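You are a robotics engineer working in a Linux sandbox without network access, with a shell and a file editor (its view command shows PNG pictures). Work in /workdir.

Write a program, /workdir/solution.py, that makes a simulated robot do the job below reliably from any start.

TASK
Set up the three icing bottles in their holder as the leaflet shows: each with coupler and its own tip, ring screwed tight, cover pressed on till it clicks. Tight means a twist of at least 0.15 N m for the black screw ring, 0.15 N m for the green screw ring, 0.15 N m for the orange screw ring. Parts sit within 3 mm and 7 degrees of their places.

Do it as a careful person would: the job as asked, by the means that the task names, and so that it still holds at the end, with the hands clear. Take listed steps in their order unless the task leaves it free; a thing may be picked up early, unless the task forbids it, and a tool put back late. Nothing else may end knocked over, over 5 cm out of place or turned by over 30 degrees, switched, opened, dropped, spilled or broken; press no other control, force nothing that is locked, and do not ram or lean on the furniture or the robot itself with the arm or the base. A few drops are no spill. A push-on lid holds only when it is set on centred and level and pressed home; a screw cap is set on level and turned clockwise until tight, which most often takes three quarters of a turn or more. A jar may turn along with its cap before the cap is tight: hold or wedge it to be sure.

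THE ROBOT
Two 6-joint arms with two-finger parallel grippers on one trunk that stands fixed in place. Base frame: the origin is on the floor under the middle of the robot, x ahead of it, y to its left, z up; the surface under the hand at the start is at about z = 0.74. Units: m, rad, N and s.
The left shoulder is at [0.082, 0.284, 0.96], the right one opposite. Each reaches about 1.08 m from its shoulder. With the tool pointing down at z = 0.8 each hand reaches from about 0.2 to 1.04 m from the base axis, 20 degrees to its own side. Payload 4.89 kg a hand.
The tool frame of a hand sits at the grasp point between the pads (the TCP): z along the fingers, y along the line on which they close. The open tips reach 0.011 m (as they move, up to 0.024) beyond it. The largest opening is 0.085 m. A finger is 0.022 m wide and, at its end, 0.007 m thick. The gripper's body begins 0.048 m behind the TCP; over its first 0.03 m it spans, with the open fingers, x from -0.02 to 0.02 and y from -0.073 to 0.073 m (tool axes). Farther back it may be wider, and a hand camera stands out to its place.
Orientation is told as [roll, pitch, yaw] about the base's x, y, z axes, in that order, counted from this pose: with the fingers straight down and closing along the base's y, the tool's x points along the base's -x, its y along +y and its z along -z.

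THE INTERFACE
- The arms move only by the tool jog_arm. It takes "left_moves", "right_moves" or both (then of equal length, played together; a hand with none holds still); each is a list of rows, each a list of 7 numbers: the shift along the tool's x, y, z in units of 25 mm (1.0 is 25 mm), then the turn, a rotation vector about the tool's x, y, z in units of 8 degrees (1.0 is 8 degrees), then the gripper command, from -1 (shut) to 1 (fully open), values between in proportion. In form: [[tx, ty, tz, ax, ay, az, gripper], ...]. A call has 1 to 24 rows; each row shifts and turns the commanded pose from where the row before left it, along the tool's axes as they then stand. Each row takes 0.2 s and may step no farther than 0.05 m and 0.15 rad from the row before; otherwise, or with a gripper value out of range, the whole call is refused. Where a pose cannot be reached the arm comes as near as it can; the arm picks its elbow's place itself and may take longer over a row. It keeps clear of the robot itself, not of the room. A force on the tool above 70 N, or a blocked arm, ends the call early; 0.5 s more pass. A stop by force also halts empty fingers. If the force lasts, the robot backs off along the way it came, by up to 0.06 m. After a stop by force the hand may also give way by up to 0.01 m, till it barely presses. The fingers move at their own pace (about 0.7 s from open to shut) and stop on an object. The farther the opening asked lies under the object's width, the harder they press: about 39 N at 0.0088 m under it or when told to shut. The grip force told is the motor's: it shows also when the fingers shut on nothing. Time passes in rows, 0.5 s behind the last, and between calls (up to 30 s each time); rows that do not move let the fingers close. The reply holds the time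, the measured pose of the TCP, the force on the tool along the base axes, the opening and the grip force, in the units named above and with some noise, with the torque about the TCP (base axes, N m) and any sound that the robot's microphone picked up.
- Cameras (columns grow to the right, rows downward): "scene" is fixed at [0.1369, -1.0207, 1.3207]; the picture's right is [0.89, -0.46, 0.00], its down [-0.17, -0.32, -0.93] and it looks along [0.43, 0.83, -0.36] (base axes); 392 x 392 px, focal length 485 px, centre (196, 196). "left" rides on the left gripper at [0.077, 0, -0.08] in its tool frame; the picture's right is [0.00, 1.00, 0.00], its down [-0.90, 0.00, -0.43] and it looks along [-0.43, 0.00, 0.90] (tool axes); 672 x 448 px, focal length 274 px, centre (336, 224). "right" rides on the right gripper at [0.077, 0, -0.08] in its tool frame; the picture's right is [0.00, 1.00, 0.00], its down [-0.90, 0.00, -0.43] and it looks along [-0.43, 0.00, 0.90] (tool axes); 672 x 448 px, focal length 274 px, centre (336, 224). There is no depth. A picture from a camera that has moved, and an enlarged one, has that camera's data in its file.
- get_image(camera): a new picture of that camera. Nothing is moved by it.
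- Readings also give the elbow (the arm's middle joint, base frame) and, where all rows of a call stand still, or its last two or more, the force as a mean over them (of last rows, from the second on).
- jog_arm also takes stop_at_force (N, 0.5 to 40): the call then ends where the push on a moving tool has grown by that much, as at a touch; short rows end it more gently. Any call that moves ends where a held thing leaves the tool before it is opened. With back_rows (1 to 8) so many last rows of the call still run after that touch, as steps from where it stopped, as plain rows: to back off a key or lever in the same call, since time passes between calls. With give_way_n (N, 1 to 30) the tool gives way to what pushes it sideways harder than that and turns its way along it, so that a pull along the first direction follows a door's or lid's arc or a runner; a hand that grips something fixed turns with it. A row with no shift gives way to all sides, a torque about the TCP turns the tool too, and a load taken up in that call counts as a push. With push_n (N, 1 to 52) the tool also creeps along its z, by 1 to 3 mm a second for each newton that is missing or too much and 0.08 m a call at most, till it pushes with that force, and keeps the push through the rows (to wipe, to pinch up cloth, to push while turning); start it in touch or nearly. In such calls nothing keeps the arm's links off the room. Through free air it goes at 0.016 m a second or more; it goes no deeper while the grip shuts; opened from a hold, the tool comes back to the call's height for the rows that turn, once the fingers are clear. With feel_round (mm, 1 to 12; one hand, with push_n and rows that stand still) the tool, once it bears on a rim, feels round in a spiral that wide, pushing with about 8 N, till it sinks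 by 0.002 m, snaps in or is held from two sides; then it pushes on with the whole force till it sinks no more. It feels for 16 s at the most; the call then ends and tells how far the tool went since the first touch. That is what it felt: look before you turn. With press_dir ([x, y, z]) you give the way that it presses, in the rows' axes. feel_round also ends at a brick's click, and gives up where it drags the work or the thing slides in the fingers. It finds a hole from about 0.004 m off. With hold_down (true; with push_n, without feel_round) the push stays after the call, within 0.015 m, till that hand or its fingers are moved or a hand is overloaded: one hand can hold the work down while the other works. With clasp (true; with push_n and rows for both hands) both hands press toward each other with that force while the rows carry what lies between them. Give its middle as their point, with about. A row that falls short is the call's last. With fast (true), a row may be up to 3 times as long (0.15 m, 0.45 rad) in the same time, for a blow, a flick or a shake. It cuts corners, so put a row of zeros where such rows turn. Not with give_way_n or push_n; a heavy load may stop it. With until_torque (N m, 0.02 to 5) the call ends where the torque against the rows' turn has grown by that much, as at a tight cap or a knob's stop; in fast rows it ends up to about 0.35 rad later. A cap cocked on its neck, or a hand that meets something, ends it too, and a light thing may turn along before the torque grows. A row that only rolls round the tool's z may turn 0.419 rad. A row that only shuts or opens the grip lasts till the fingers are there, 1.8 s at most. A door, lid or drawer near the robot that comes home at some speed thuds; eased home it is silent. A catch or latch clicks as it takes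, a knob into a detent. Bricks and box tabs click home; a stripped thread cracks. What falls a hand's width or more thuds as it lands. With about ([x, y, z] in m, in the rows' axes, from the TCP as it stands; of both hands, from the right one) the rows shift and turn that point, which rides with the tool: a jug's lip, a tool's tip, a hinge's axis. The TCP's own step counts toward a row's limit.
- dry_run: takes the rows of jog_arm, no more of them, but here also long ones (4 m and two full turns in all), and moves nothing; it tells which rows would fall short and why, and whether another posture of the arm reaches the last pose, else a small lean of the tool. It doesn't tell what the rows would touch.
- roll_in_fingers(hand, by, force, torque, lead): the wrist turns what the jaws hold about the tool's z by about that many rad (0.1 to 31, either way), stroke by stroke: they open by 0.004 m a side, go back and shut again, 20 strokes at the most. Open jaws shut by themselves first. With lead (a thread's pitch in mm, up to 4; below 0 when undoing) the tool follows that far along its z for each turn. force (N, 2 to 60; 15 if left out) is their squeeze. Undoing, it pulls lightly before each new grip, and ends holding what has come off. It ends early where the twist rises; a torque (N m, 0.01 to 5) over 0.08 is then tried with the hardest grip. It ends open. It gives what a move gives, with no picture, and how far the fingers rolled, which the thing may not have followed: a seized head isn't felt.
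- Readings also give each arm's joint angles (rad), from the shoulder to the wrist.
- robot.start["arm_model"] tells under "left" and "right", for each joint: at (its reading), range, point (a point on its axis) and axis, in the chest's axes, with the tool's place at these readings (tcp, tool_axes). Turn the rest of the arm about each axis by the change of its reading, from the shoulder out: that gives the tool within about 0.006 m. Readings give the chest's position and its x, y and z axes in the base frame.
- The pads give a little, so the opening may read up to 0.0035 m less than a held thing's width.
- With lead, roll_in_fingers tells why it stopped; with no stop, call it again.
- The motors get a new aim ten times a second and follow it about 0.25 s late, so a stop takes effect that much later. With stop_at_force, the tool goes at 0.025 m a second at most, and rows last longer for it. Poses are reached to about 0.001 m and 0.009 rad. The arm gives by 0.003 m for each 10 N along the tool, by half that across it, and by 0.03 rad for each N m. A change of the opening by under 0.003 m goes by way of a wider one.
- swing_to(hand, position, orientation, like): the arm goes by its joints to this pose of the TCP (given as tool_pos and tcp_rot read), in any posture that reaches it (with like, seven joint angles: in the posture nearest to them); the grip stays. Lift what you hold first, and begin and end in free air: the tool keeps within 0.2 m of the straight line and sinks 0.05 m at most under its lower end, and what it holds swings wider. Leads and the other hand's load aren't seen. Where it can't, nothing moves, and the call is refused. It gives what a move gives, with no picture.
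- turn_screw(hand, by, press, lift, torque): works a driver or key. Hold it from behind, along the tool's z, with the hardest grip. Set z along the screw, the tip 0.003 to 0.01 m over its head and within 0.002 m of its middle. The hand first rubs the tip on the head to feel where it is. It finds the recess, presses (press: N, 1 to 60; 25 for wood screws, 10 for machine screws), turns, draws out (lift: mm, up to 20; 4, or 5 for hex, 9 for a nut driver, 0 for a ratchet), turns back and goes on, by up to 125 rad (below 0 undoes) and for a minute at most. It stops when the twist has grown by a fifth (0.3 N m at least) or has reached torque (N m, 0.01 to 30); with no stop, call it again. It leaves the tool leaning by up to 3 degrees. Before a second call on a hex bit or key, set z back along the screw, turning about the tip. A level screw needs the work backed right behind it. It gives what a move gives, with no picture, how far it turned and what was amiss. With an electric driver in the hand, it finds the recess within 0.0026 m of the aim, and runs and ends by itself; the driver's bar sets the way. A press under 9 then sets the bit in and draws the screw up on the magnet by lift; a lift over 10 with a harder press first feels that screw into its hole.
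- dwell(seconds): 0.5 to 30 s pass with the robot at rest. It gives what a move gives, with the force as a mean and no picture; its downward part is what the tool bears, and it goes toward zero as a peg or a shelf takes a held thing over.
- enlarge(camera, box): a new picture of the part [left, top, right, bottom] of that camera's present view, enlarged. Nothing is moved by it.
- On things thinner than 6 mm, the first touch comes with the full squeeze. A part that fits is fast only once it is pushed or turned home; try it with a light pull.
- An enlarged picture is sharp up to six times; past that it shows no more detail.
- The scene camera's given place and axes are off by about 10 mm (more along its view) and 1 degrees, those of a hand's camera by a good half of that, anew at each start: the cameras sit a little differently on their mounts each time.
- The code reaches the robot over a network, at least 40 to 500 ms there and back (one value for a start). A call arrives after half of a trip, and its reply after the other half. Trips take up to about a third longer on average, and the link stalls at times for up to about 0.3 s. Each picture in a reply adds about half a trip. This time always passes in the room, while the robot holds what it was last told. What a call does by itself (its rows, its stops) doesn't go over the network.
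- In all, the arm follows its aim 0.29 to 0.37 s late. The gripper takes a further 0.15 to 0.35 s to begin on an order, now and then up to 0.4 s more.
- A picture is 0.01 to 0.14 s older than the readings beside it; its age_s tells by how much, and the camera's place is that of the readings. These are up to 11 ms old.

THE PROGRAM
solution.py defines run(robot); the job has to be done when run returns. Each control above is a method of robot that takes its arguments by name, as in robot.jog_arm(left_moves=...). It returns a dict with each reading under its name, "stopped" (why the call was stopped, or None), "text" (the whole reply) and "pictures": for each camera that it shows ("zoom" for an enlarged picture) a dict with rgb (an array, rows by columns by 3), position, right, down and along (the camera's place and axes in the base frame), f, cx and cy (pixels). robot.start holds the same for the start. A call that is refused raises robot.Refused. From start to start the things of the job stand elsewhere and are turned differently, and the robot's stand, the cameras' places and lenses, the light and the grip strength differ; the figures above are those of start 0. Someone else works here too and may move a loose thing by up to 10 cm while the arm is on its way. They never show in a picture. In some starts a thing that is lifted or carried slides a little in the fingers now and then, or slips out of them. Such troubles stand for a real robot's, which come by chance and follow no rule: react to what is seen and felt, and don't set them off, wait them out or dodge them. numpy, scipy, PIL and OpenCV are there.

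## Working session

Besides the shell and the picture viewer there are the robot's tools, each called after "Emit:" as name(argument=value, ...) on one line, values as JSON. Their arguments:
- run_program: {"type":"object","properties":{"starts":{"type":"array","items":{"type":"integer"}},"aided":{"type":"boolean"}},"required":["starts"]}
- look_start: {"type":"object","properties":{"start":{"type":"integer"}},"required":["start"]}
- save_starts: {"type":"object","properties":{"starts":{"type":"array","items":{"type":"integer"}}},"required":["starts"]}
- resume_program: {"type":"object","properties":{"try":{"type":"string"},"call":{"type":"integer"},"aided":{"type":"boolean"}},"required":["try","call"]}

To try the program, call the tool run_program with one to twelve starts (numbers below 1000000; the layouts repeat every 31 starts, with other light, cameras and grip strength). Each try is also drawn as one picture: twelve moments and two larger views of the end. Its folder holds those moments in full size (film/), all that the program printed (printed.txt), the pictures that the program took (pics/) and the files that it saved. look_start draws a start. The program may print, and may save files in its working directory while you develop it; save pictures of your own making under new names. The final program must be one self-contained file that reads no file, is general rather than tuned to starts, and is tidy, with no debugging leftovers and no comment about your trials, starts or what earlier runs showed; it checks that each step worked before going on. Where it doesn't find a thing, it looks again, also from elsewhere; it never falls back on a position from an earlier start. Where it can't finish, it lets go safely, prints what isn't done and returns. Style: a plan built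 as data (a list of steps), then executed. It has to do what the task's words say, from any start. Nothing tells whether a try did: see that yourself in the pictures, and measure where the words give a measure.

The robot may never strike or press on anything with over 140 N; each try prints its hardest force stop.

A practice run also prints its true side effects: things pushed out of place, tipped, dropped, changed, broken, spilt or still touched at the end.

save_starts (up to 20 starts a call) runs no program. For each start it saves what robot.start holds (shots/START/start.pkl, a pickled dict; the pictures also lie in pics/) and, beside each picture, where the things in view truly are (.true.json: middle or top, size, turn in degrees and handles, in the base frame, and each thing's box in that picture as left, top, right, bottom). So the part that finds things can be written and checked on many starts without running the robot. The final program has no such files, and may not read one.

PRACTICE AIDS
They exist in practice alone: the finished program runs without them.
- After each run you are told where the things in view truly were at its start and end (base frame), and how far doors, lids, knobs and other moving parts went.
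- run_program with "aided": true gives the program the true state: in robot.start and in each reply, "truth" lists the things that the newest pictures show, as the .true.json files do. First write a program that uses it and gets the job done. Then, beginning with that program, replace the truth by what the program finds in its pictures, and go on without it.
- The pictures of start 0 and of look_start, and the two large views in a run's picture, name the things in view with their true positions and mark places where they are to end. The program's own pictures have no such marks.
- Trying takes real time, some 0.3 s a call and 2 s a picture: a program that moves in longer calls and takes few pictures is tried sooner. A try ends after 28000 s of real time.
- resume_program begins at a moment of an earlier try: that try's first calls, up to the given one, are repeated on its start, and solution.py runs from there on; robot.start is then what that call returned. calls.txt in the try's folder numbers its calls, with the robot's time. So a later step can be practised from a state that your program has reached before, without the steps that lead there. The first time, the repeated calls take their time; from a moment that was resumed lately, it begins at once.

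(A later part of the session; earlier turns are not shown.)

```bash
cd /workdir && wc -l src/*.py && cat src/a_core.py
```

```text
  274 src/a_core.py
  153 src/b_shapes.py
  272 src/c_view.py
  266 src/d_scene.py
  270 src/e_plan.py
 1235 total
"""Sets up three icing bottles in their holder: bottle, coupler, tip, screw ring, cover."""
import copy
import itertools
from dataclasses import dataclass
from functools import cache, cached_property, reduce

import cv2
import numpy as np
from scipy import ndimage
from scipy.spatial.transform import Rotation

# ---------------------------------------------------------------- geometry

MM = 0.001
UP = np.array([0.0, 0.0, 1.0])
TABLE_Z = 0.740
BOARD_Z = TABLE_Z + 0.012


class Trouble(Exception):
    """An attempt did not work; the step may be tried again."""


def rot(vector):
    return cv2.Rodrigues(np.asarray(vector, float))[0]


def rot_y(angle):
    return rot([0, angle, 0])


def rot_z(angle):
    return rot([0, 0, angle])


def turn_of(matrix):
    return Rotation.from_matrix(matrix).as_rotvec()


def length(vectors):
    return np.sqrt(np.einsum("...i,...i", vectors, vectors))


def unit(vectors):
    return vectors / (length(vectors)[..., None] + 1e-12)


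def wrap(angle, period=2 * np.pi):
    return (angle + period / 2) % period - period / 2


def leaning(axis):
    """The shortest turn that takes the vertical to an axis, as a rotation vector."""
    return unit(np.array([-axis[1], axis[0] + 1e-9, 0])) * np.arccos(np.clip(axis[2], -1, 1))


def lattice(*axes):
    return np.stack(np.meshgrid(*axes, indexing="ij"), -1)


@dataclass(frozen=True, eq=False)
class Pose:
    p: np.ndarray
    R: np.ndarray

    def __matmul__(self, other):
        return Pose(self.p + self.R @ other.p, self.R @ other.R)

    def inverse(self):
        return Pose(-self.p @ self.R, self.R.T)

    def world(self, points):
        return np.asarray(points) @ self.R.T + self.p

    def local(self, points):
        return (points - self.p) @ self.R

    def shifted(self, shift):
        return Pose(self.p + shift, self.R)

    @property
    def axis(self):
        return self.R[:, 2]

    @property
    def tilt(self):
        return np.arccos(np.clip(self.R[2, 2], -1, 1))

    @property
    def yaw(self):
        level = rot(-leaning(self.axis)) @ self.R
        return np.arctan2(level[1, 0], level[0, 0])


def level_pose(x, y, z, yaw=0.0):
    return Pose(np.array([x, y, z], float), rot_z(yaw))


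def box_distance(points, low, high):
    """Signed distance from points to an axis-aligned box."""
    over = np.maximum(np.subtract(low, points), np.subtract(points, high))
    return length(np.maximum(over, 0)) + np.minimum(reduce(np.maximum, over.T).T, 0)


def box_corners(low, high):
    return np.array(list(itertools.product(*zip(low, high))))


# ---------------------------------------------------------------- the arms

DOWN = np.diag([-1.0, 1.0, -1.0])
FULL_OPENING = 0.085
CAMERA_MOUNT = Pose(np.array([0.0765, 0.0, -0.080]), rot_y(-0.4436) @ rot_z(np.pi / 2))


def tool_axes(yaw, pitch=0.0):
    """Fingers down, turned by yaw; a positive pitch raises the camera's side."""
    return rot_z(yaw) @ rot_y(pitch) @ DOWN


def tip_reach(opening):
    """How far the finger tips stand beyond the TCP; they swing on parallel links."""
    return np.sqrt(0.0575 ** 2 - (opening / 2 - 0.0057) ** 2) - 0.033


def gripper_boxes(opening):
    """Pads, finger backs, knuckles, links and palm as (low, high) corners in the tool frame."""
    y, z = opening / 2, tip_reach(opening)
    half = [(0.011, y, y + 0.0075, z - 0.0375, z),
            (0.009, y + 0.007, y + 0.0145, z - 0.045, z - 0.006),
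            (0.014, y + 0.001, y + 0.022, z - 0.055, z - 0.036),
            (0.020, y, y + 0.034, z - 0.075, z - 0.043),
            (0.020, 0.0, min(y + 0.055, 0.075), -0.105, z - 0.080),
            (0.038, 0.0, 0.020, -0.105, -0.060)]
    return [((-x, min(s * a, s * b), back), (x, max(s * a, s * b), front))
            for x, a, b, back, front in half for s in (1, -1)]


@cache
def hand_boxes(opening):
    """The gripper, the wrist and the camera with its bracket."""
    return np.array(gripper_boxes(opening) + [((-0.040, -0.040, -0.320), (0.040, 0.040, -0.100)),
                                              ((-0.057, -0.023, -0.126), (0.101, 0.023, -0.082))])


@cache
def hand_corners(opening):
    return np.vstack([box_corners(low, high) for low, high in hand_boxes(opening)])


class Arm:
    """One arm: kinematics, commanded pose, latest readings, and the part it holds and how."""

    def __init__(self, robot, name):
        self.robot, self.name = robot, name
        self.side = 1 if name == "left" else -1
        self.reply = robot.start
        self.aim = self.pose
        self.asked_opening = FULL_OPENING
        self.mount = CAMERA_MOUNT
        self.load = self.hold = None
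        model = robot.start["arm_model"][name]
        joints = np.array(model["point"] + [model["tcp"]])
        across = np.array(model["axis"][1])
        links = np.diff(joints, axis=0)
        flat = length(links - np.outer(links @ across, across))
        self.base = joints[0] + robot.start["chest position"]
        self.offset = (joints[5] - joints[0]) @ across
        self.upper, self.fore = flat[2:4]
        self.wrist = abs(links[5] @ model["axis"][5])
        self.hand = abs((links[5] + links[6]) @ model["axis"][6])
        self.limits = np.array(model["range"])

    def read(self, what):
        return np.array(self.reply[f"{self.name}_{what}"])

    @property
    def pose(self):
        turn = Rotation.from_euler("xyz", self.read("tcp_rot")).as_matrix()
        return Pose(self.read("tool_pos"), turn @ DOWN)

    @property
    def opening(self):
        return float(self.read("opening"))

    def posture(self, pose):
        """Joint angles and the line elbow - forearm's end - wrist for a tool pose, or None."""
        wrist = pose.p - self.hand * pose.axis
        x, y, z = wrist - self.base
        if np.hypot(x, y) < abs(self.offset) + 0.06:
            return None
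        heading = np.arctan2(y, x) - np.arcsin(self.offset / np.hypot(x, y))
        plane = rot_z(heading)
        m = plane.T @ pose.R @ DOWN
        pitch = np.arctan2(m[0, 2], m[2, 2])
        roll = -np.arcsin(np.clip(m[1, 2], -1, 1))
        out = plane[:2, 0] @ [x, y] - self.wrist * np.cos(pitch)
        rise = z + self.wrist * np.sin(pitch)
        cosine = ((out ** 2 + rise ** 2 - self.upper ** 2 - self.fore ** 2)
                  / (2 * self.upper * self.fore))
        if not np.cos(self.limits[3, 1] - 0.2) < cosine < 0.965 or abs(roll) > 1.25 or out < 0.1:
            return None
        bend = np.arccos(cosine)
        lift = np.arctan2(out, rise) - np.arctan2(self.fore * np.sin(bend),
                                                  self.upper + self.fore * cosine)
        angles = np.array([-self.side * heading, lift, 0, bend, lift + bend - pitch,
                           np.pi / 2 + self.side * roll, self.side * np.arctan2(m[1, 0], m[1, 1])])
        if np.any(angles < 0.97 * self.limits[:, 0]) or np.any(angles > 0.97 * self.limits[:, 1]):
            return None
        line = [[self.upper * np.sin(lift), 0, self.upper * np.cos(lift)],
                [out, 0, rise], [out, self.offset, rise]]
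        return angles, np.vstack([self.base + line @ plane.T, wrist])

    def lean_and_spin(self, pose):
        """The tool's lean, and its yaw counted so that the last joint stays in its range."""
        upright = Pose(pose.p, pose.R @ DOWN)
        posture = self.posture(pose)
        angles = posture[0] if posture else self.read("joint angles")
        near = self.side * (angles[6] - angles[0])
        return leaning(upright.axis), near + wrap(upright.yaw - near)

    def line(self, start, end, step=0.045):
        """Poses, one for each row, along the straight way between two poses."""
        (lean0, spin0), (lean1, spin1) = self.lean_and_spin(start), self.lean_and_spin(end)
        turn = np.hypot(length(lean1 - lean0), spin1 - spin0) + length(np.cross(lean0, lean1)) / 2
        count = int(max(length(end.p - start.p) / step, turn / 0.135)) + 1
        return [Pose(start.p + t * (end.p - start.p),
                     rot(lean0 + t * (lean1 - lean0)) @ tool_axes(spin0 + t * (spin1 - spin0)))
                for t in np.arange(1, count + 1) / count]

    def rows(self, poses):
        steps = [a.inverse() @ b for a, b in zip([self.aim] + poses, poses)]
        grip = np.clip(2 * self.asked_opening / FULL_OPENING - 1, -1, 1)
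        return [np.r_[s.p / 0.025, np.degrees(turn_of(s.R)) / 8, grip].round(6).tolist()
                for s in steps]

    def follow(self, poses, **options):
        """Runs through poses; tells whether it came to the last one without a stop."""
        for first in range(0, len(poses), 24):
            batch = poses[first:first + 24]
            self.reply = self.robot.jog_arm(**{f"{self.name}_moves": self.rows(batch)}, **options)
            miss = self.pose.inverse() @ batch[-1]
            short = length(miss.p) > 0.012 or length(turn_of(miss.R)) > 0.05
            if self.reply["stopped"] or short or "push_n" in options:
                self.aim = self.pose
                return False
            self.aim = batch[-1]
        return True

    def move(self, *poses, step=0.045, **options):
        legs = zip((self.aim,) + poses, poses)
        return self.follow([pose for a, b in legs for pose in self.line(a, b, step)], **options)

    def settle(self, pose, tolerance=0.35 * MM):
        """Comes to a nearby pose precisely, correcting while the reading is off sideways."""
        for _ in range(4):
            self.reply = self.robot.swing_to(
                hand=self.name, position=pose.p.tolist(), like=self.read("joint angles").tolist(),
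                orientation=Rotation.from_matrix(pose.R @ DOWN).as_euler("xyz").tolist())
            self.aim = self.pose if self.reply["stopped"] else pose
            if self.reply["stopped"] or length((self.pose.p - pose.p)[:2]) < tolerance:
                return

    def press(self, force, seconds, **options):
        """Creeps straight down until the hand pushes with a force."""
        self.follow([self.aim] * round(seconds / 0.2), push_n=force,
                    press_dir=(-UP @ self.aim.R).tolist(), **options)

    def grip(self, opening):
        self.asked_opening = float(np.clip(opening, 0, FULL_OPENING))
        self.follow([self.aim])

    def rest(self, seconds=0.5):
        self.reply = self.robot.dwell(seconds=seconds)
```

```bash
cd /workdir && cat src/b_shapes.py
```

```text
# ---------------------------------------------------------------- shapes of the things

def spread(weights, count):
    """Evenly spaced samples over weighted items: item indices, fractions, weight per sample."""
    total = np.cumsum(weights)
    marks = (np.arange(count) + 0.5) * total[-1] / count
    index = np.searchsorted(total, marks)
    return index, (total[index] - marks) / weights[index], total[-1] / count


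class Shape:
    """A turned part, given by its cut (radius, height in mm); flats make it a rounded square."""
    SIDES = 48
    CELL = 0.2 * MM
    RAY = np.geomspace(1.2 * MM, 90 * MM, 36)[:, None, None]
    bright_inside = False

    def __init__(self, cut, rests, flats=((0, 0),)):
        self.cut = np.array(cut, float) * MM
        self.flats = np.array(flats, float) * MM
        self.rests = np.radians(rests)
        self.square = bool(self.flats.any())
        self.height = self.cut[:, 1].max()
        self.middle = UP * self.height / 2
        angles = (np.arange(self.SIDES) + 0.5) * 2 * np.pi / self.SIDES
        ways = np.c_[np.cos(angles), np.sin(angles), 0 * angles]
        self.mesh = np.array([r * ways + self.flat(z) * np.sign(r * ways) + z * UP
                              for r, z in self.cut])
        self.points = self.mesh.reshape(-1, 3)
        self.radius = length(self.points - self.middle).max()
        self.around = np.roll(self.mesh, -1, 1) - self.mesh
        self.along = np.roll(self.mesh, -1, 0) - self.mesh
        self.areas = np.cross((self.around + np.roll(self.around, -1, 0)) / 2, self.along)
        self.creases = (unit(self.areas) * np.roll(unit(self.areas), 1, 0)).sum(-1) < 0.6
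        self.skin = np.vstack([self.points[::3], self.scatter(length(self.areas), 600)])
        self.bounds = self.points.min(0), self.points.max(0)
        solid = np.zeros((600, 200), np.uint8)
        cv2.fillPoly(solid, [np.round(self.cut / self.CELL + [0, 5]).astype(np.int32)], 1)
        self.solid = cv2.erode(solid, np.ones((3, 3), np.uint8)).astype(bool)

    def flat(self, z):
        return np.interp(z, self.flats[:, 1], self.flats[:, 0])

    def visible(self, points, eye):
        ray = points + self.RAY * unit(eye - points)
        radius = length(np.maximum(abs(ray[..., :2]) - self.flat(ray[..., 2:]), 0))
        rows = np.clip(ray[..., 2] / self.CELL + 5.5, 0, 599).astype(int)
        return ~self.solid[rows, np.minimum(radius / self.CELL + 0.5, 199).astype(int)].any(0)

    def outline(self, eye, count):
        """Points and tangents of the edges seen from eye, and the length each stands for."""
        sight = unit(eye - self.mesh)
        front = (self.areas * sight).sum(-1) > 0
        below = np.roll(front, 1, 0)
        sides, rims = front != np.roll(front, 1, 1), (front != below) | (self.creases & front)
        starts = np.vstack([self.mesh[sides], self.mesh[rims]])
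        steps = np.vstack([self.along[sides], self.around[rims]])
        way = unit(eye - self.middle)
        index, part, share = spread(length(steps - np.outer(steps @ way, way)), count)
        points = starts[index] + part[:, None] * steps[index]
        seen = self.visible(points, eye)
        return points[seen], unit(steps[index][seen]), share

    def scatter(self, weights, count):
        index, part, _ = spread(weights.ravel(), count)
        other = (np.arange(count) * 0.618) % 1
        return (self.points[index] + part[:, None] * self.around.reshape(-1, 3)[index]
                + other[:, None] * self.along.reshape(-1, 3)[index])

    def surface(self, eye):
        """Points of the surface seen from eye."""
        points = self.scatter(np.maximum((self.areas * unit(eye - self.mesh)).sum(-1), 0), 120)
        return points[self.visible(points, eye)]


class HolderTop:
    """The white top of the holder with its three pockets and colour dots."""
    HALF = np.array([0.132, 0.045])
    HEIGHT, DEPTH = 0.0318, 0.0238
    PITCH, POCKET, BRIDGE = 0.084, 0.023, 0.038
    DOT_Y, DOT = -0.034, 0.007
    middle = np.zeros(3)
    bright_inside = True

    def __init__(self):
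        edges = []
        for x in (-self.PITCH, 0, self.PITCH):
            for k in range(4):
                out, side, _ = rot_z(k * np.pi / 2).T
                edges += [([x, 0, 0] + self.POCKET * (out + t * side), out)
                          for t in np.linspace(-0.8, 0.8, 9)]
            for k in range(12):
                out = rot_z(k * np.pi / 6)[:, 0]
                edges.append(([x, self.DOT_Y, 0] + self.DOT * out, out))
        for s in (-1, 1):
            edges += [([*self.HALF * (t, s), 0], [0, -s, 0]) for t in np.linspace(-0.9, 0.9, 20)]
            edges += [([*self.HALF * (s, t), 0], [-s, 0, 0]) for t in np.linspace(-0.7, 0.7, 8)]
        self.points, to_white = np.array(edges, float).transpose(1, 0, 2)
        self.tangents = np.cross(to_white, UP)

    def outline(self, eye, count):
        return self.points, self.tangents, 5 * MM

    def borders(self, points):
        """How far points lie on the white side of the rim, the three pockets and the three dots."""
        flat, places = points[..., :2], (-self.PITCH, 0, self.PITCH)
        return np.array([-box_distance(flat, -self.HALF, self.HALF)]
                        + [box_distance(flat - [x, 0], -self.POCKET, self.POCKET) for x in places]
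                        + [length(flat - [x, self.DOT_Y]) - self.DOT for x in places])


def tip_shape(top, height, bore, rest):
    cut = [(7.3, 0), (10.75, 0), (10.75, 1), (9.1, 1), (9.1, 9.7), (top, height),
           (bore, height), (bore, height - 3), (7, 10)]
    return Shape(cut, (0, rest, 180))


HOLDER = HolderTop()
BOTTLE = Shape([(0, 0), (5.3, 0), (7.3, 2.9), (7.3, 66), (5.2, 70.2), (14, 76.5), (13.2, 80),
                (13.2, 83.5), (14, 85), (14, 92), (10.5, 92), (10.5, 78.5), (0, 78.5)],
               (0, 90, 180), flats=((14.5, 70.2), (0, 76.5)))
COUPLER = Shape([(5, 0), (8.6, 0), (10, 1.8), (10, 8), (13.4, 8), (13.4, 10.6), (6.5, 10.6),
                 (6.5, 18.4), (4.7, 23), (3.3, 23)], (0, 62, 125, 180))
RING = Shape([(14.5, 0), (18.3, 0), (18.3, 14.2), (17.5, 16), (12.5, 16), (12.5, 21), (11.6, 22),
              (9.8, 22), (9.8, 13.5), (14.5, 13.5)], (0, 90, 180))
COVER = Shape([(12.8, 0), (15.2, 0), (14.5, 16.4), (9.2, 33.2), (7.2, 34.9), (0, 36), (0, 33.5),
               (7, 32), (12.6, 15)], (0, 92, 107, 180))
ROUND_TIP = tip_shape(1.3, 34, 0.7, 107)
GRASS_TIP = tip_shape(6.4, 26, 0.7, 99)
STAR_TIP = tip_shape(4.8, 34, 2, 101)


@dataclass(frozen=True)
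class Kind:
    """How a kind of part is held and where it belongs; heights are from the part's foot."""
    name: str
    width: float    # between the pads
    waists: tuple   # heights at which the pads may hold it, the best first
    bite: float     # how far the finger tips reach past the waist
    seat: float     # of its foot above the pocket's floor, when set in place
    entry: float    # how far above its seat it may first touch
    guide: str      # the kind of part that it has to be centred on


KINDS = {kind.name: kind for kind in (
    Kind("bottle", 0.0440, (0.056, 0.042, 0.028), 0.012, 0.0, 0.024, "holder"),
    Kind("coupler", 0.0265, (0.0093,), 0.0035, 0.084, 0.008, "bottle"),
    Kind("tip", 0.0175, (0.0055,), 0.003, 0.0946, 0.0125, "coupler"),
    Kind("ring", 0.0362, (0.008,), 0.005, 0.089, 0.015, "bottle"),
    Kind("cover", 0.0300, (0.008, 0.013), 0.005, 0.098, 0.007, "ring"))}
TIGHT_RING_SEAT = 0.082
```

```bash
cd /workdir && cat src/c_view.py
```

```text
# ---------------------------------------------------------------- pictures and edge fitting

class View:
    """A picture of a hand's camera, placed by the tool's reading and the camera's mount."""
    OPPONENTS = np.float32([[0.2, 0.2, 0.2], [1, -1, 0], [0.4, 0.4, -0.8]])
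    LAMP_LIGHT = np.float32([0.15, 0, -0.14])
    DIRECTIONS = 8
    SKY = 9.0

    def __init__(self, picture, tool, mount, opening):
        self.rgb, self.f = picture["rgb"], picture["f"]
        self.centre = np.array([picture["cx"], picture["cy"]]) - 0.5
        self.tool, self.opening = tool, opening
        self.smooth = cv2.GaussianBlur(self.rgb.astype(np.float32), (0, 0), 0.5 + self.f / 2500)
        self.blue = np.log(self.smooth[..., 2] + 25)
        self.faint = 0.016 + 4 / self.f
        self.place(mount)

    def place(self, mount, margin=1.5 * MM):
        """Sets the camera's pose; of all that hides the view, only the gripper stays marked."""
        self.mount, self.camera = mount, self.tool @ mount
        self.hidden_below = np.zeros(self.smooth.shape[:2], np.float32)
        for low, high in gripper_boxes(self.opening):
            corners = box_corners(np.subtract(low, margin), np.add(high, margin))
            self.hide(self.hull(self.tool.world(corners)), self.SKY)
        self.explained = self.hidden_below > 0

    def fresh(self):
        """The same picture with nothing but the gripper marked."""
        view = copy.copy(self)
        view.place(self.mount)
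        return view

    def hull(self, points):
        """The pixels that a convex thing covers."""
        corners = cv2.convexHull(np.clip(self.project(points), -2e4, 2e4).round().astype(np.int32))
        return cv2.fillConvexPoly(np.zeros(self.smooth.shape[:2], np.uint8), corners, 1) > 0

    def hide(self, mask, height):
        self.hidden_below[mask] = np.maximum(self.hidden_below[mask], height)

    def project(self, points):
        x, y, z = self.camera.R.T @ (points.reshape(-1, 3).T - self.camera.p[:, None])
        pixels = np.array([x, y]) * (self.f / np.maximum(z, 0.005)) + self.centre[:, None]
        return pixels.T.reshape(*points.shape[:-1], 2)

    def ground(self, height):
        """For each pixel, the point where its ray comes down to a height."""
        pixels = lattice(*map(np.arange, self.smooth.shape[:2]), [self.f])[:, :, 0, [1, 0, 2]]
        rays = (pixels - [*self.centre, 0]) @ self.camera.R.T
        return self.camera.p + rays * (self.camera.p[2] - height) / np.maximum(-rays[..., 2:], 1)

    @staticmethod
    def pick(image, pixels, how=cv2.INTER_LINEAR, outside=0):
        """The image's values at a table of pixels."""
        return cv2.remap(image, pixels.astype(np.float32, order="C"), None, how, borderValue=outside)

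    def shows(self, pixels, heights):
        return self.pick(self.hidden_below, pixels, cv2.INTER_NEAREST, self.SKY) < heights

    def read(self, image, points):
        """The image's values at a table of points; NaN where they are out of sight."""
        pixels = self.project(points)
        return np.where(self.shows(pixels, points[..., 2]), self.pick(image, pixels), np.nan)

    def scale(self, point):
        """Pixels per metre at a point."""
        return self.f / max(self.camera.local(point)[2], 0.02)

    @cached_property
    def paints(self):
        """For each colour of part, which pixels may have it."""
        red, green, blue = cv2.split(np.log(self.smooth + 8) - self.LAMP_LIGHT)
        redness, yellowness = red - green, green - blue
        light = np.maximum(red, green)
        light -= np.percentile(light, 85)
        masks = {"green": (redness < -0.08) & (yellowness > 0.15) & (light < -0.1),
                 "orange": (redness > 0.34 + 0.12 * yellowness) & (yellowness > 0.33),
                 "pink": (redness > yellowness + 0.15) & (yellowness < 0.36),
                 "gold": (yellowness > np.maximum(0.45, 2 * redness + 0.15))
                 & (abs(redness - 0.22) < 0.28)}
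        plain = (np.hypot(redness, yellowness) < 0.6) & ~np.any(list(masks.values()), 0)
        masks.update(black=plain & (light < -0.7), plain=plain & (light > -1))
        return {name: mask.astype(np.uint8) for name, mask in masks.items()}

    @cached_property
    def edge_maps(self):
        """For each direction, how near a pixel is to a clear edge that runs that way (0 to 255)."""
        tones = np.log(self.smooth + 25) @ self.OPPONENTS.T
        dx, dy = (cv2.Scharr(tones, -1, *order, scale=1 / 16) for order in ((1, 0), (0, 1)))
        cosine, sine = (dx * dx - dy * dy).sum(-1), 2 * (dx * dy).sum(-1)
        power, angle = np.hypot(cosine, sine), np.arctan2(sine, cosine) / 2
        slopes = [(5000 * np.sqrt(power) * f(angle)).astype(np.int16) for f in (np.cos, np.sin)]
        clear = cv2.Canny(*slopes, 50, 90, L2gradient=True) * power / (power + self.faint ** 2)
        width = self.f / 200
        maps = []
        for k in range(self.DIRECTIONS):
            along = clear * (abs(wrap(angle - k * np.pi / self.DIRECTIONS, np.pi)) < 0.42)
            maps.append(np.minimum(cv2.GaussianBlur(along, (0, 0), width) * 2.6 * width, 255))
        return np.array(maps, np.uint8)

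    def clutter(self, mask):
        """How much unexplained edges of crossing directions lie round each pixel."""
        strong = cv2.LUT(self.edge_maps * (mask & ~self.explained),
                         np.linspace(0, 1, 256, dtype=np.float32) ** 6)
        near = np.array([cv2.GaussianBlur(cv2.pyrDown(layer), (0, 0), 2.5) for layer in strong])
        return 9 * cv2.pyrUp(np.sqrt(np.multiply(*np.split(near, 2))).mean(0))

    def edge_support(self, shape, pose, shifts):
        """For each shift of a pose, the length of its edges that have edges near in the picture."""
        points, _, normals, share = self.edges_of(shape, pose, 100)
        angle = np.arctan2(normals[:, 1], normals[:, 0])
        direction = np.round(angle * self.DIRECTIONS / np.pi) % self.DIRECTIONS
        pixels = self.project(points + shifts[:, None])
        shown = self.shows(pixels, points[:, 2])
        pixels[..., 1] += direction * len(self.smooth)
        near = self.pick(self.edge_maps.reshape(-1, self.smooth.shape[1]), pixels) / 255
        return share * ((near - 0.25) * shown).sum(1)

    def edges_of(self, shape, pose, count=200):
        """A shape's edge points, their pixels and normals in the picture, and their spacing."""
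        points, tangents, share = shape.outline(pose.local(self.camera.p), count)
        pixels = self.project(pose.world(points))
        way = unit(self.project(pose.world(points + 0.1 * MM * tangents)) - pixels)
        return pose.world(points), pixels, way[:, ::-1] * [1, -1], share

    def match(self, shape, pose, reach):
        """Seeks the picture's edges across a shape's edges.

        Gives the points, the directions across them, how far off the edges lie (m),
        how clear they are (0 to 1) and the length that each point stands for.
        """
        points, pixels, normals, share = self.edges_of(shape, pose)
        span = max(reach * self.scale(pose.world(shape.middle)), 1.2)
        steps = np.arange(-int(2 * span) - 8, int(2 * span) + 9) / 2
        lines = pixels[:, None] + steps[:, None] * normals[:, None]
        aside = normals[:, None, ::-1] * [0.7, -0.7]
        left, right = (self.pick(self.smooth, lines + s * aside, cv2.INTER_CUBIC) for s in (-1, 1))
        values = (left + right) / 2
        level = (values[:, 10:] + values[:, :-10]) / 2 + 25
        rise, skew = (values[:, 7:-3] - values[:, 3:-7]) / level, (left - right)[:, 5:-5] / level
        if shape.bright_inside:
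            slope = rise[..., 2] * level[..., 2] / level[..., 2].mean(1, keepdims=True)
        else:
            slope = length(rise @ self.OPPONENTS.T) - length(skew @ self.OPPONENTS.T)
        slope = np.maximum(slope, 0)
        before, at, after, steps = slope[:, :-2], slope[:, 1:-1], slope[:, 2:], steps[6:-6]
        peaks = at * (at >= before) * (at > after)
        best = (np.arange(len(at)), (peaks * np.exp(-(steps / span) ** 2)).argmax(1))
        bend = np.maximum(2 * at[best] - before[best] - after[best], 1e-6)
        shift = steps[best[1]] + np.clip((after[best] - before[best]) / bend, -1, 1) / 4
        clear = peaks[best] ** 2 / (peaks[best] ** 2 + self.faint ** 2)
        local = self.camera.local(points)
        across = np.c_[normals, -(normals * local[:, :2]).sum(1) / local[:, 2]]
        offsets = shift * local[:, 2] / self.f / length(across)
        ok = self.shows(lines[:, 4:-4:2], points[:, 2:]).all(1)
        return points[ok], unit(across[ok]) @ self.camera.R.T, offsets[ok], clear[ok], share


def motion_rows(points, across, frame):
    """How a small shift and turn of a frame, in its own axes, moves points across edges."""
    return np.c_[across @ frame.R, np.cross(points - frame.p, across) @ frame.R]


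def nudge(twist):
    return Pose(twist[:3], rot(twist[3:]))


def robust_step(rows, offsets, weights, noise, slack, drift):
    """A least-squares step that ignores outliers; slack tells how far each value may drift."""
    stiffness = np.diag(1 / np.square(np.maximum(slack, 1e-7)))
    step = np.zeros(len(slack))
    for width in (3, 2, 1, 1):
        w = weights / (noise ** 2 + ((offsets - rows @ step) / width) ** 2)
        step = np.linalg.solve(rows.T @ (rows * w[:, None]) + stiffness,
                               rows.T @ (w * offsets) - stiffness @ drift)
    return step


FREE = np.array([0.01, 0.01, 0.01, 0.3, 0.3, 0.3])
SLIDING = FREE * [1, 1, 0, 0, 0, 1]


def refine(shape, pose, views, slack, reach=3 * MM, axes=np.eye(3)):
    """Moves a pose, as far as slack allows along axes, until its edges lie on the pictures'."""
    drift = np.zeros(6)
    for reach in np.geomspace(reach, 0.45 * MM, 4 + int(reach / MM)):
        found = [view.match(shape, pose, reach)[:4] for view in views]
        points, across, offsets, clear = map(np.concatenate, zip(*found))
        frame = Pose(pose.world(shape.middle), axes)
        step = robust_step(motion_rows(points, across, frame), offsets, clear / 10,
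                           reach / 4, slack, drift)
        drift += step
        pose = frame @ nudge(step) @ frame.inverse() @ pose
    return pose


def agreement(shape, pose, views):
    """The share of a shape's edges that the pictures confirm, and the edges' length in view."""
    hits = total = 0.0
    for view in views:
        tolerance = 0.25 * MM + 0.5 / view.scale(pose.world(shape.middle))
        _, _, offsets, clear, share = view.match(shape, pose, 1.5 * tolerance)
        hits += share * (clear * np.exp(-0.5 * (offsets / tolerance) ** 2)).sum()
        total += share * len(clear)
    return hits / (total + 1e-9), total / max(len(views), 1)


def calibrate(views, holder):
    """The mount of one hand's camera and the holder's pose that fit all views of the holder.

    A last unknown takes up how far the lens's blur spreads white into dark.
    """
    mount, drift = CAMERA_MOUNT, np.zeros(13)
    slack = np.r_[SLIDING, 0.01, 0.01, 0.015, 0.02, 0.02, 0.02, 100]
    for reach in np.array([16, 14, 10, 8, 5, 3, 2, 1.5, 1.5]) * MM:
        rows, offsets, weights = [], [], []
        for view in views:
            view.place(mount, margin=reach / 2 + MM)
            points, across, offset, clear, _ = view.match(HOLDER, holder, reach)
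            rows.append(np.c_[motion_rows(points, across, holder),
                              -motion_rows(points, across, view.camera),
                              view.camera.local(points)[:, 2] / view.f])
            offsets.append(offset)
            weights.append(clear)
        step = robust_step(*map(np.concatenate, (rows, offsets, weights)), reach / 6, slack, drift)
        drift += step
        holder, mount = holder @ nudge(step[:6]), mount @ nudge(step[6:12])
    for view in views:
        view.place(mount)
    return mount, holder


def plan_view(views, images, points):
    """The median over the views of what they show at a table of points; NaN where none does."""
    layers = np.sort([view.read(image, points) for view, image in zip(views, images)], axis=0)
    count = np.isfinite(layers).sum(0, keepdims=True)
    middle = np.concatenate([np.maximum(count - 1, 0) // 2, count // 2])
    return np.take_along_axis(layers, middle, 0).mean(0)


def work_area(z, cell):
    return lattice(np.arange(0.3, 1.15, cell), np.arange(-0.7, 0.7, cell), [z])[:, :, 0]


def spot_holder(views):
    """The holder's rough pose: where a plan view looks most like its top."""
    cell = 4 * MM
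    grid = work_area(BOARD_Z + HOLDER.HEIGHT, cell)
    plan = plan_view(views, [view.blue for view in views], grid)
    plan = np.nan_to_num(plan, nan=np.nanmedian(plan)).astype(np.float32)
    patch = lattice(*[np.arange(-40, 41) * cell] * 2, [0])[:, :, 0]
    found = []
    for yaw in np.radians(np.arange(0, 180, 3)):
        contrasts = []
        for border in HOLDER.borders(patch @ rot_z(yaw))[:4]:
            white, dark = (abs(border - s * 0.009) < 0.007 for s in (1, -1))
            contrasts.append(cv2.filter2D(plan, -1, white / white.sum() - dark / dark.sum()))
        score = np.min(contrasts, 0) + np.mean(contrasts, 0)
        found.append((score.max(), yaw, grid.reshape(-1, 3)[score.argmax()]))
    _, yaw, centre = max(found, key=lambda entry: entry[0])
    return Pose(centre, rot_z(yaw))


def orient_holder(views, holder):
    """Turns the holder's frame so that its dots lie at -y: black at -x, orange at +x."""
    dots = np.array([[[k * HOLDER.PITCH, HOLDER.DOT_Y, 0] for k in (-1, 0, 1)]])
    blues = [view.blue for view in views]
    return min((holder, holder @ level_pose(0, 0, 0, np.pi)),
               key=lambda pose: np.nanmean(plan_view(views, blues, pose.world(dots))))
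```

```bash
cd /workdir && cat src/d_scene.py
```

```text
# ---------------------------------------------------------------- what stands where

BOARD_HALF = np.array([0.165, 0.390])
LEAFLET_HALF_WIDTH, LEAFLET_LENGTH, LEAFLET_SLOPE = 0.21, 0.32, np.radians(62)


def spot_board(views):
    """The middle of the wooden board, which is yellower than the table round it."""
    cell = 2 * MM
    grid = work_area(BOARD_Z, cell)
    plan = plan_view(views, [np.log(v.smooth[..., 1] + 25) - v.blue for v in views], grid)
    plan = np.clip(np.nan_to_num(plan, nan=0.25), 0.1, 0.4)
    patch = lattice(np.arange(-95, 96) * cell, np.arange(-207, 208) * cell)
    rim = box_distance(patch, -BOARD_HALF, BOARD_HALF)
    inner, outer = ((s * rim > 0) * np.exp(-abs(rim) / 0.008) for s in (-1, 1))
    score = cv2.filter2D(plan, -1, inner / inner.sum() - outer / outer.sum())
    return grid.reshape(-1, 3)[score.argmax()]


def spot_leaflet(views, board):
    """The frame of the leaflet's face: at the middle of its foot, x up the slope, z outward."""
    cell = 2 * MM
    grid = lattice(board[0] + np.arange(0.1, 0.5, cell), board[1] + np.arange(-0.45, 0.45, cell),
                   [TABLE_Z + 0.007])[:, :, 0]
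    plan = plan_view(views, [np.log(view.smooth[..., 0] + 25) for view in views], grid)
    plan = np.nan_to_num(plan, nan=np.nanmedian(plan))
    patch = lattice(np.arange(-60, 61) * cell, np.arange(-115, 116) * cell, [0])[:, :, 0]
    found = []
    for yaw in np.radians(np.arange(-25, 26)):
        back, side, _ = np.moveaxis(patch @ rot_z(yaw), -1, 0)
        kernel = back * np.exp(-(back / 0.004) ** 2) * (abs(side) < LEAFLET_HALF_WIDTH)
        score = cv2.filter2D(plan, -1, kernel)
        found.append((score.max(), yaw, grid.reshape(-1, 3)[score.argmax()]))
    _, yaw, foot = max(found, key=lambda entry: entry[0])
    return Pose(foot, rot_z(yaw) @ rot_y(-LEAFLET_SLOPE))


@dataclass(eq=False)
class Part:
    name: str
    kind: Kind
    slot: int
    shape: Shape
    paint: str
    pose: Pose = None
    seated: bool = False

    @property
    def centre(self):
        return self.pose.world(self.shape.middle)

    @property
    def top(self):
        return self.pose.world(self.shape.points)[:, 2].max()

    def hide_in(self, view):
        points = self.pose.world(self.shape.points)
        mask = view.hull(points + 2 * MM * unit(points - self.centre))
        view.hide(mask, self.top)
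        view.explained |= mask


@dataclass(frozen=True)
class Sighting:
    pose: Pose
    quality: float
    evidence: float


def turns_of(shape, tilts, headings):
    """Orientations with the given tilts; a square shape is also spun about its axis."""
    turns = []
    for tilt in tilts:
        if np.sin(tilt) < 0.01:
            yaws = np.radians(np.arange(0, 90, 10)) if shape.square else [0]
        else:
            yaws = np.linspace(0, 2 * np.pi, int(headings * np.sin(tilt) + 0.5), endpoint=False)
        turns += [rot_z(yaw) @ rot_y(tilt) for yaw in yaws]
    return turns


class Scene:
    """The board, the leaflet, the holder and the parts, as last seen."""
    SURE, LIKELY = 0.6, 0.45

    def __init__(self, parts):
        self.parts = parts
        self.board = self.leaflet = self.holder = None

    def part(self, kind, slot):
        return next(part for part in self.parts if (part.kind.name, part.slot) == (kind, slot))

    def pocket(self, slot):
        return self.holder @ level_pose(slot * HOLDER.PITCH, 0, -HOLDER.DEPTH)

    def seat(self, part):
        """The pose of a part when set in place."""
        pocket = self.pocket(part.slot)
        guide = pocket if part.kind.guide == "holder" else self.part(part.kind.guide, part.slot).pose
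        return Pose(np.r_[guide.p[:2], pocket.p[2] + part.kind.seat], pocket.R)

    def boxes(self):
        """The holder and the leaflet, each as a frame and two corners."""
        return [(self.holder, -np.r_[HOLDER.HALF, HOLDER.HEIGHT], np.r_[HOLDER.HALF, 0]),
                (self.leaflet, np.r_[-0.004, -LEAFLET_HALF_WIDTH, -0.01],
                 np.r_[LEAFLET_LENGTH, LEAFLET_HALF_WIDTH, 0])]

    def beyond_table(self, points):
        return box_distance((points - self.board)[..., :2], -BOARD_HALF - [0.04, 0.16],
                            BOARD_HALF + [0.43, 0.16])

    def beyond_board(self, points):
        return box_distance((points - self.board)[..., :2], -BOARD_HALF, BOARD_HALF)

    def floor(self, points):
        """The height of the table, the board, the holder or its pocket under points."""
        rim, *pockets = HOLDER.borders(self.holder.local(points))[:4]
        holder = self.holder.p[2] - HOLDER.DEPTH * (np.min(pockets, 0) < MM)
        return np.where(rim > 0, holder, np.where(self.beyond_board(points) < 0, BOARD_Z, TABLE_Z))

    def furnish(self, view, without=()):
        """Marks in a view what the board, the holder and the known parts hide."""
        view.hide(self.beyond_board(view.ground(BOARD_Z)) < 0, BOARD_Z - 2 * MM)
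        view.hide(view.hull(self.holder.world(HOLDER.points)), self.holder.p[2] - 2 * MM)
        for part in self.parts:
            if part.pose and part not in without:
                part.hide_in(view)
        return view

    def bare(self, view):
        """The pixels that would show no edges if no part were there."""
        table = view.ground(TABLE_Z)
        mask = ((self.beyond_table(table) < -3 * MM) & (abs(self.beyond_board(table)) > 2 * MM)
                & (abs(self.beyond_board(view.ground(BOARD_Z))) > 2 * MM))
        for frame, low, high in self.boxes():
            mask &= ~view.hull(frame.world(box_corners(low - 3 * MM, high + 3 * MM)))
        mask |= HOLDER.borders(self.holder.local(view.ground(self.holder.p[2]))).min(0) > 3 * MM
        return mask

    def judge(self, part, pose, views):
        """How well edges and colour bear out that a part has a pose."""
        share, extent = agreement(part.shape, pose, views)
        painted = np.hstack([view.read(view.paints[part.paint],
                                       pose.world([part.shape.surface(pose.local(view.camera.p))]))
                             for view in views])
        quality = share * min(1, 4 * np.nansum(painted) / (np.isfinite(painted).sum() + 20),
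                              3 * np.isfinite(painted).mean())
        return Sighting(pose, quality, (quality - 0.25) * np.sqrt(extent))

    def rests(self, shape, pose):
        """Whether a shape neither floats nor lies deep in what is under it."""
        points = pose.world(shape.points)
        gaps = points[:, 2] - self.floor(points)
        return gaps.min() < 3 * MM and np.mean(gaps < -3 * MM) < 0.04

    def guesses(self, shape, views, spot, turns, keep):
        """The poses on the ground near a spot that have most edges in the views."""
        steps = np.linspace(-1, 1, 17) * (0.007 + 0.3 * shape.radius)
        shifts = lattice(steps, steps, [0]).reshape(-1, 3)
        found = []
        for turn, floor in itertools.product(turns, np.unique(self.floor(spot + 1.5 * shifts))):
            base = np.r_[(spot - turn @ shape.middle)[:2], floor - (shape.points @ turn[2]).min()]
            support = sum(view.edge_support(shape, Pose(base, turn), shifts) for view in views)
            found.append((support.max(), Pose(base + shifts[support.argmax()], turn)))
        return [pose for _, pose in sorted(found, key=lambda entry: -entry[0])[:keep]]

    def best_fit(self, part, views, guesses, slack):
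        reach = 1.5 * MM + part.shape.radius / 12
        poses = [refine(part.shape, guess, views, slack, reach) for guess in guesses]
        return max((self.judge(part, pose, views) for pose in poses if self.rests(part.shape, pose)),
                   key=lambda sighting: sighting.evidence, default=Sighting(None, 0, 0))

    def sight(self, part, views, spot, thorough=True):
        """The best sighting of a part near a spot: standing or, if thorough, lying or leaning."""
        shape = part.shape
        turns = turns_of(shape, shape.rests if thorough else [0], 24)
        guesses = self.guesses(shape, views, spot, turns, 6 if thorough else 3)
        resting = self.best_fit(part, views, guesses, SLIDING)
        if not thorough:
            return resting
        if resting.quality < self.SURE:
            turns = turns_of(shape, np.radians(np.arange(15, 170, 18)), 20)
            if shape.square:
                turns += [turn @ rot_z(spin) for spin in (0.5, 1.05)
                          for turn in turns_of(shape, np.radians([15, 70, 90]), 20)]
            guesses += self.guesses(shape, views, spot, turns, 10)
        leaner = self.best_fit(part, views, guesses, FREE)
        return leaner if leaner.evidence > 1.2 * resting.evidence else resting

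    def track(self, part, views):
        """Measures a part anew in close views; tells whether it is still about there."""
        steady, free = (self.judge(part, refine(part.shape, part.pose, views, slack), views)
                        for slack in (SLIDING, FREE))
        best = free if free.evidence > 1.2 * steady.evidence else steady
        if best.quality < self.SURE and not part.seated:
            best = max(best, self.sight(part, views, part.centre), key=lambda s: s.evidence)
        log("track", part, steady, free, best, views)
        if best.quality > self.LIKELY:
            part.pose = best.pose
        return best.quality > self.LIKELY

    def missed(self, view):
        """The loose parts that a view should show but does not."""
        gone = []
        for part in self.parts:
            if part.pose and not part.seated and length(part.centre - view.camera.p) < 0.33:
                points = part.pose.world([part.shape.skin])
                shown = view.shows(view.project(points), part.top + MM).mean()
                if shown > 0.9 and self.judge(part, part.pose, [view.fresh()]).quality < 0.3:
                    gone.append(part)
        return gone

    def clues(self, part, views, bare):
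        """Spots where the views agree on the part's colour or, if it has none, on bent edges."""
        cell = 3 * MM
        grid = work_area(0, cell)
        grid[..., 2] = np.maximum(self.floor(grid), BOARD_Z - 6 * MM) + 0.25 * part.shape.height
        if part.paint == "plain":
            images = [view.clutter(mask) for view, mask in zip(views, bare)]
        else:
            images = [view.paints[part.paint].astype(np.float32) for view in views]
        votes = np.nan_to_num(plan_view(views, images, grid)) * (self.beyond_table(grid) < -cell)
        votes = ndimage.gaussian_filter(votes, 0.3 * part.shape.radius / cell)
        peaks = (votes == ndimage.maximum_filter(votes, 7)) & (votes > 0.05)
        log(part.name, np.sort(votes[peaks])[::-1][:9])
        return grid[peaks][np.argsort(-votes[peaks])][:6]

    def find(self, parts, views):
        """Seeks parts in the views, where no known thing explains what is seen."""
        bare = [self.bare(self.furnish(view, without=parts)) for view in views]
        for part in parts:
            clues = [(spot, best_views(views, spot)) for spot in self.clues(part, views, bare)]
            part.pose, quality = None, self.LIKELY
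            for thorough, (spot, near) in itertools.product((False, True), clues):
                if quality < self.SURE and len(near) > 1:
                    sighting = self.sight(part, near, spot, thorough)
                    log(part.name, thorough, spot, sighting.quality)
                    if sighting.quality > quality:
                        part.pose, quality = sighting.pose, sighting.quality
            part.q = quality
            for view in views if part.pose else ():
                part.hide_in(view)


def best_views(views, spot, count=4):
    """The views that show a spot and its surroundings largest."""
    around = spot + box_corners([-0.012, -0.012, 0], [0.012, 0.012, 0.015])[None]
    shown = [np.isfinite(view.read(view.blue, around)).mean() for view in views]
    ranked = [(share / length(view.camera.p - spot), view)
              for share, view in zip(shown, views) if share > 0.3]
    return [view for _, view in sorted(ranked, key=lambda entry: -entry[0])[:count]]


def all_parts():
    """The parts, those first that are easiest to find; slots count along the holder's x."""
    colours = {-1: "black", 0: "green", 1: "orange"}
    coloured = [Part(f"{colour} {kind}", KINDS[kind], slot, shape, colour)
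                for kind, shape in (("bottle", BOTTLE), ("ring", RING), ("cover", COVER))
                for slot, colour in colours.items()]
    couplers = [Part(f"coupler for the {colour} bottle", KINDS["coupler"], slot, COUPLER, "plain")
                for slot, colour in colours.items()]
    return [*coloured, Part("gold grass tip", KINDS["tip"], 0, GRASS_TIP, "gold"),
            Part("pink star tip", KINDS["tip"], 1, STAR_TIP, "pink"), *couplers,
            Part("silver round tip", KINDS["tip"], -1, ROUND_TIP, "plain")]
```

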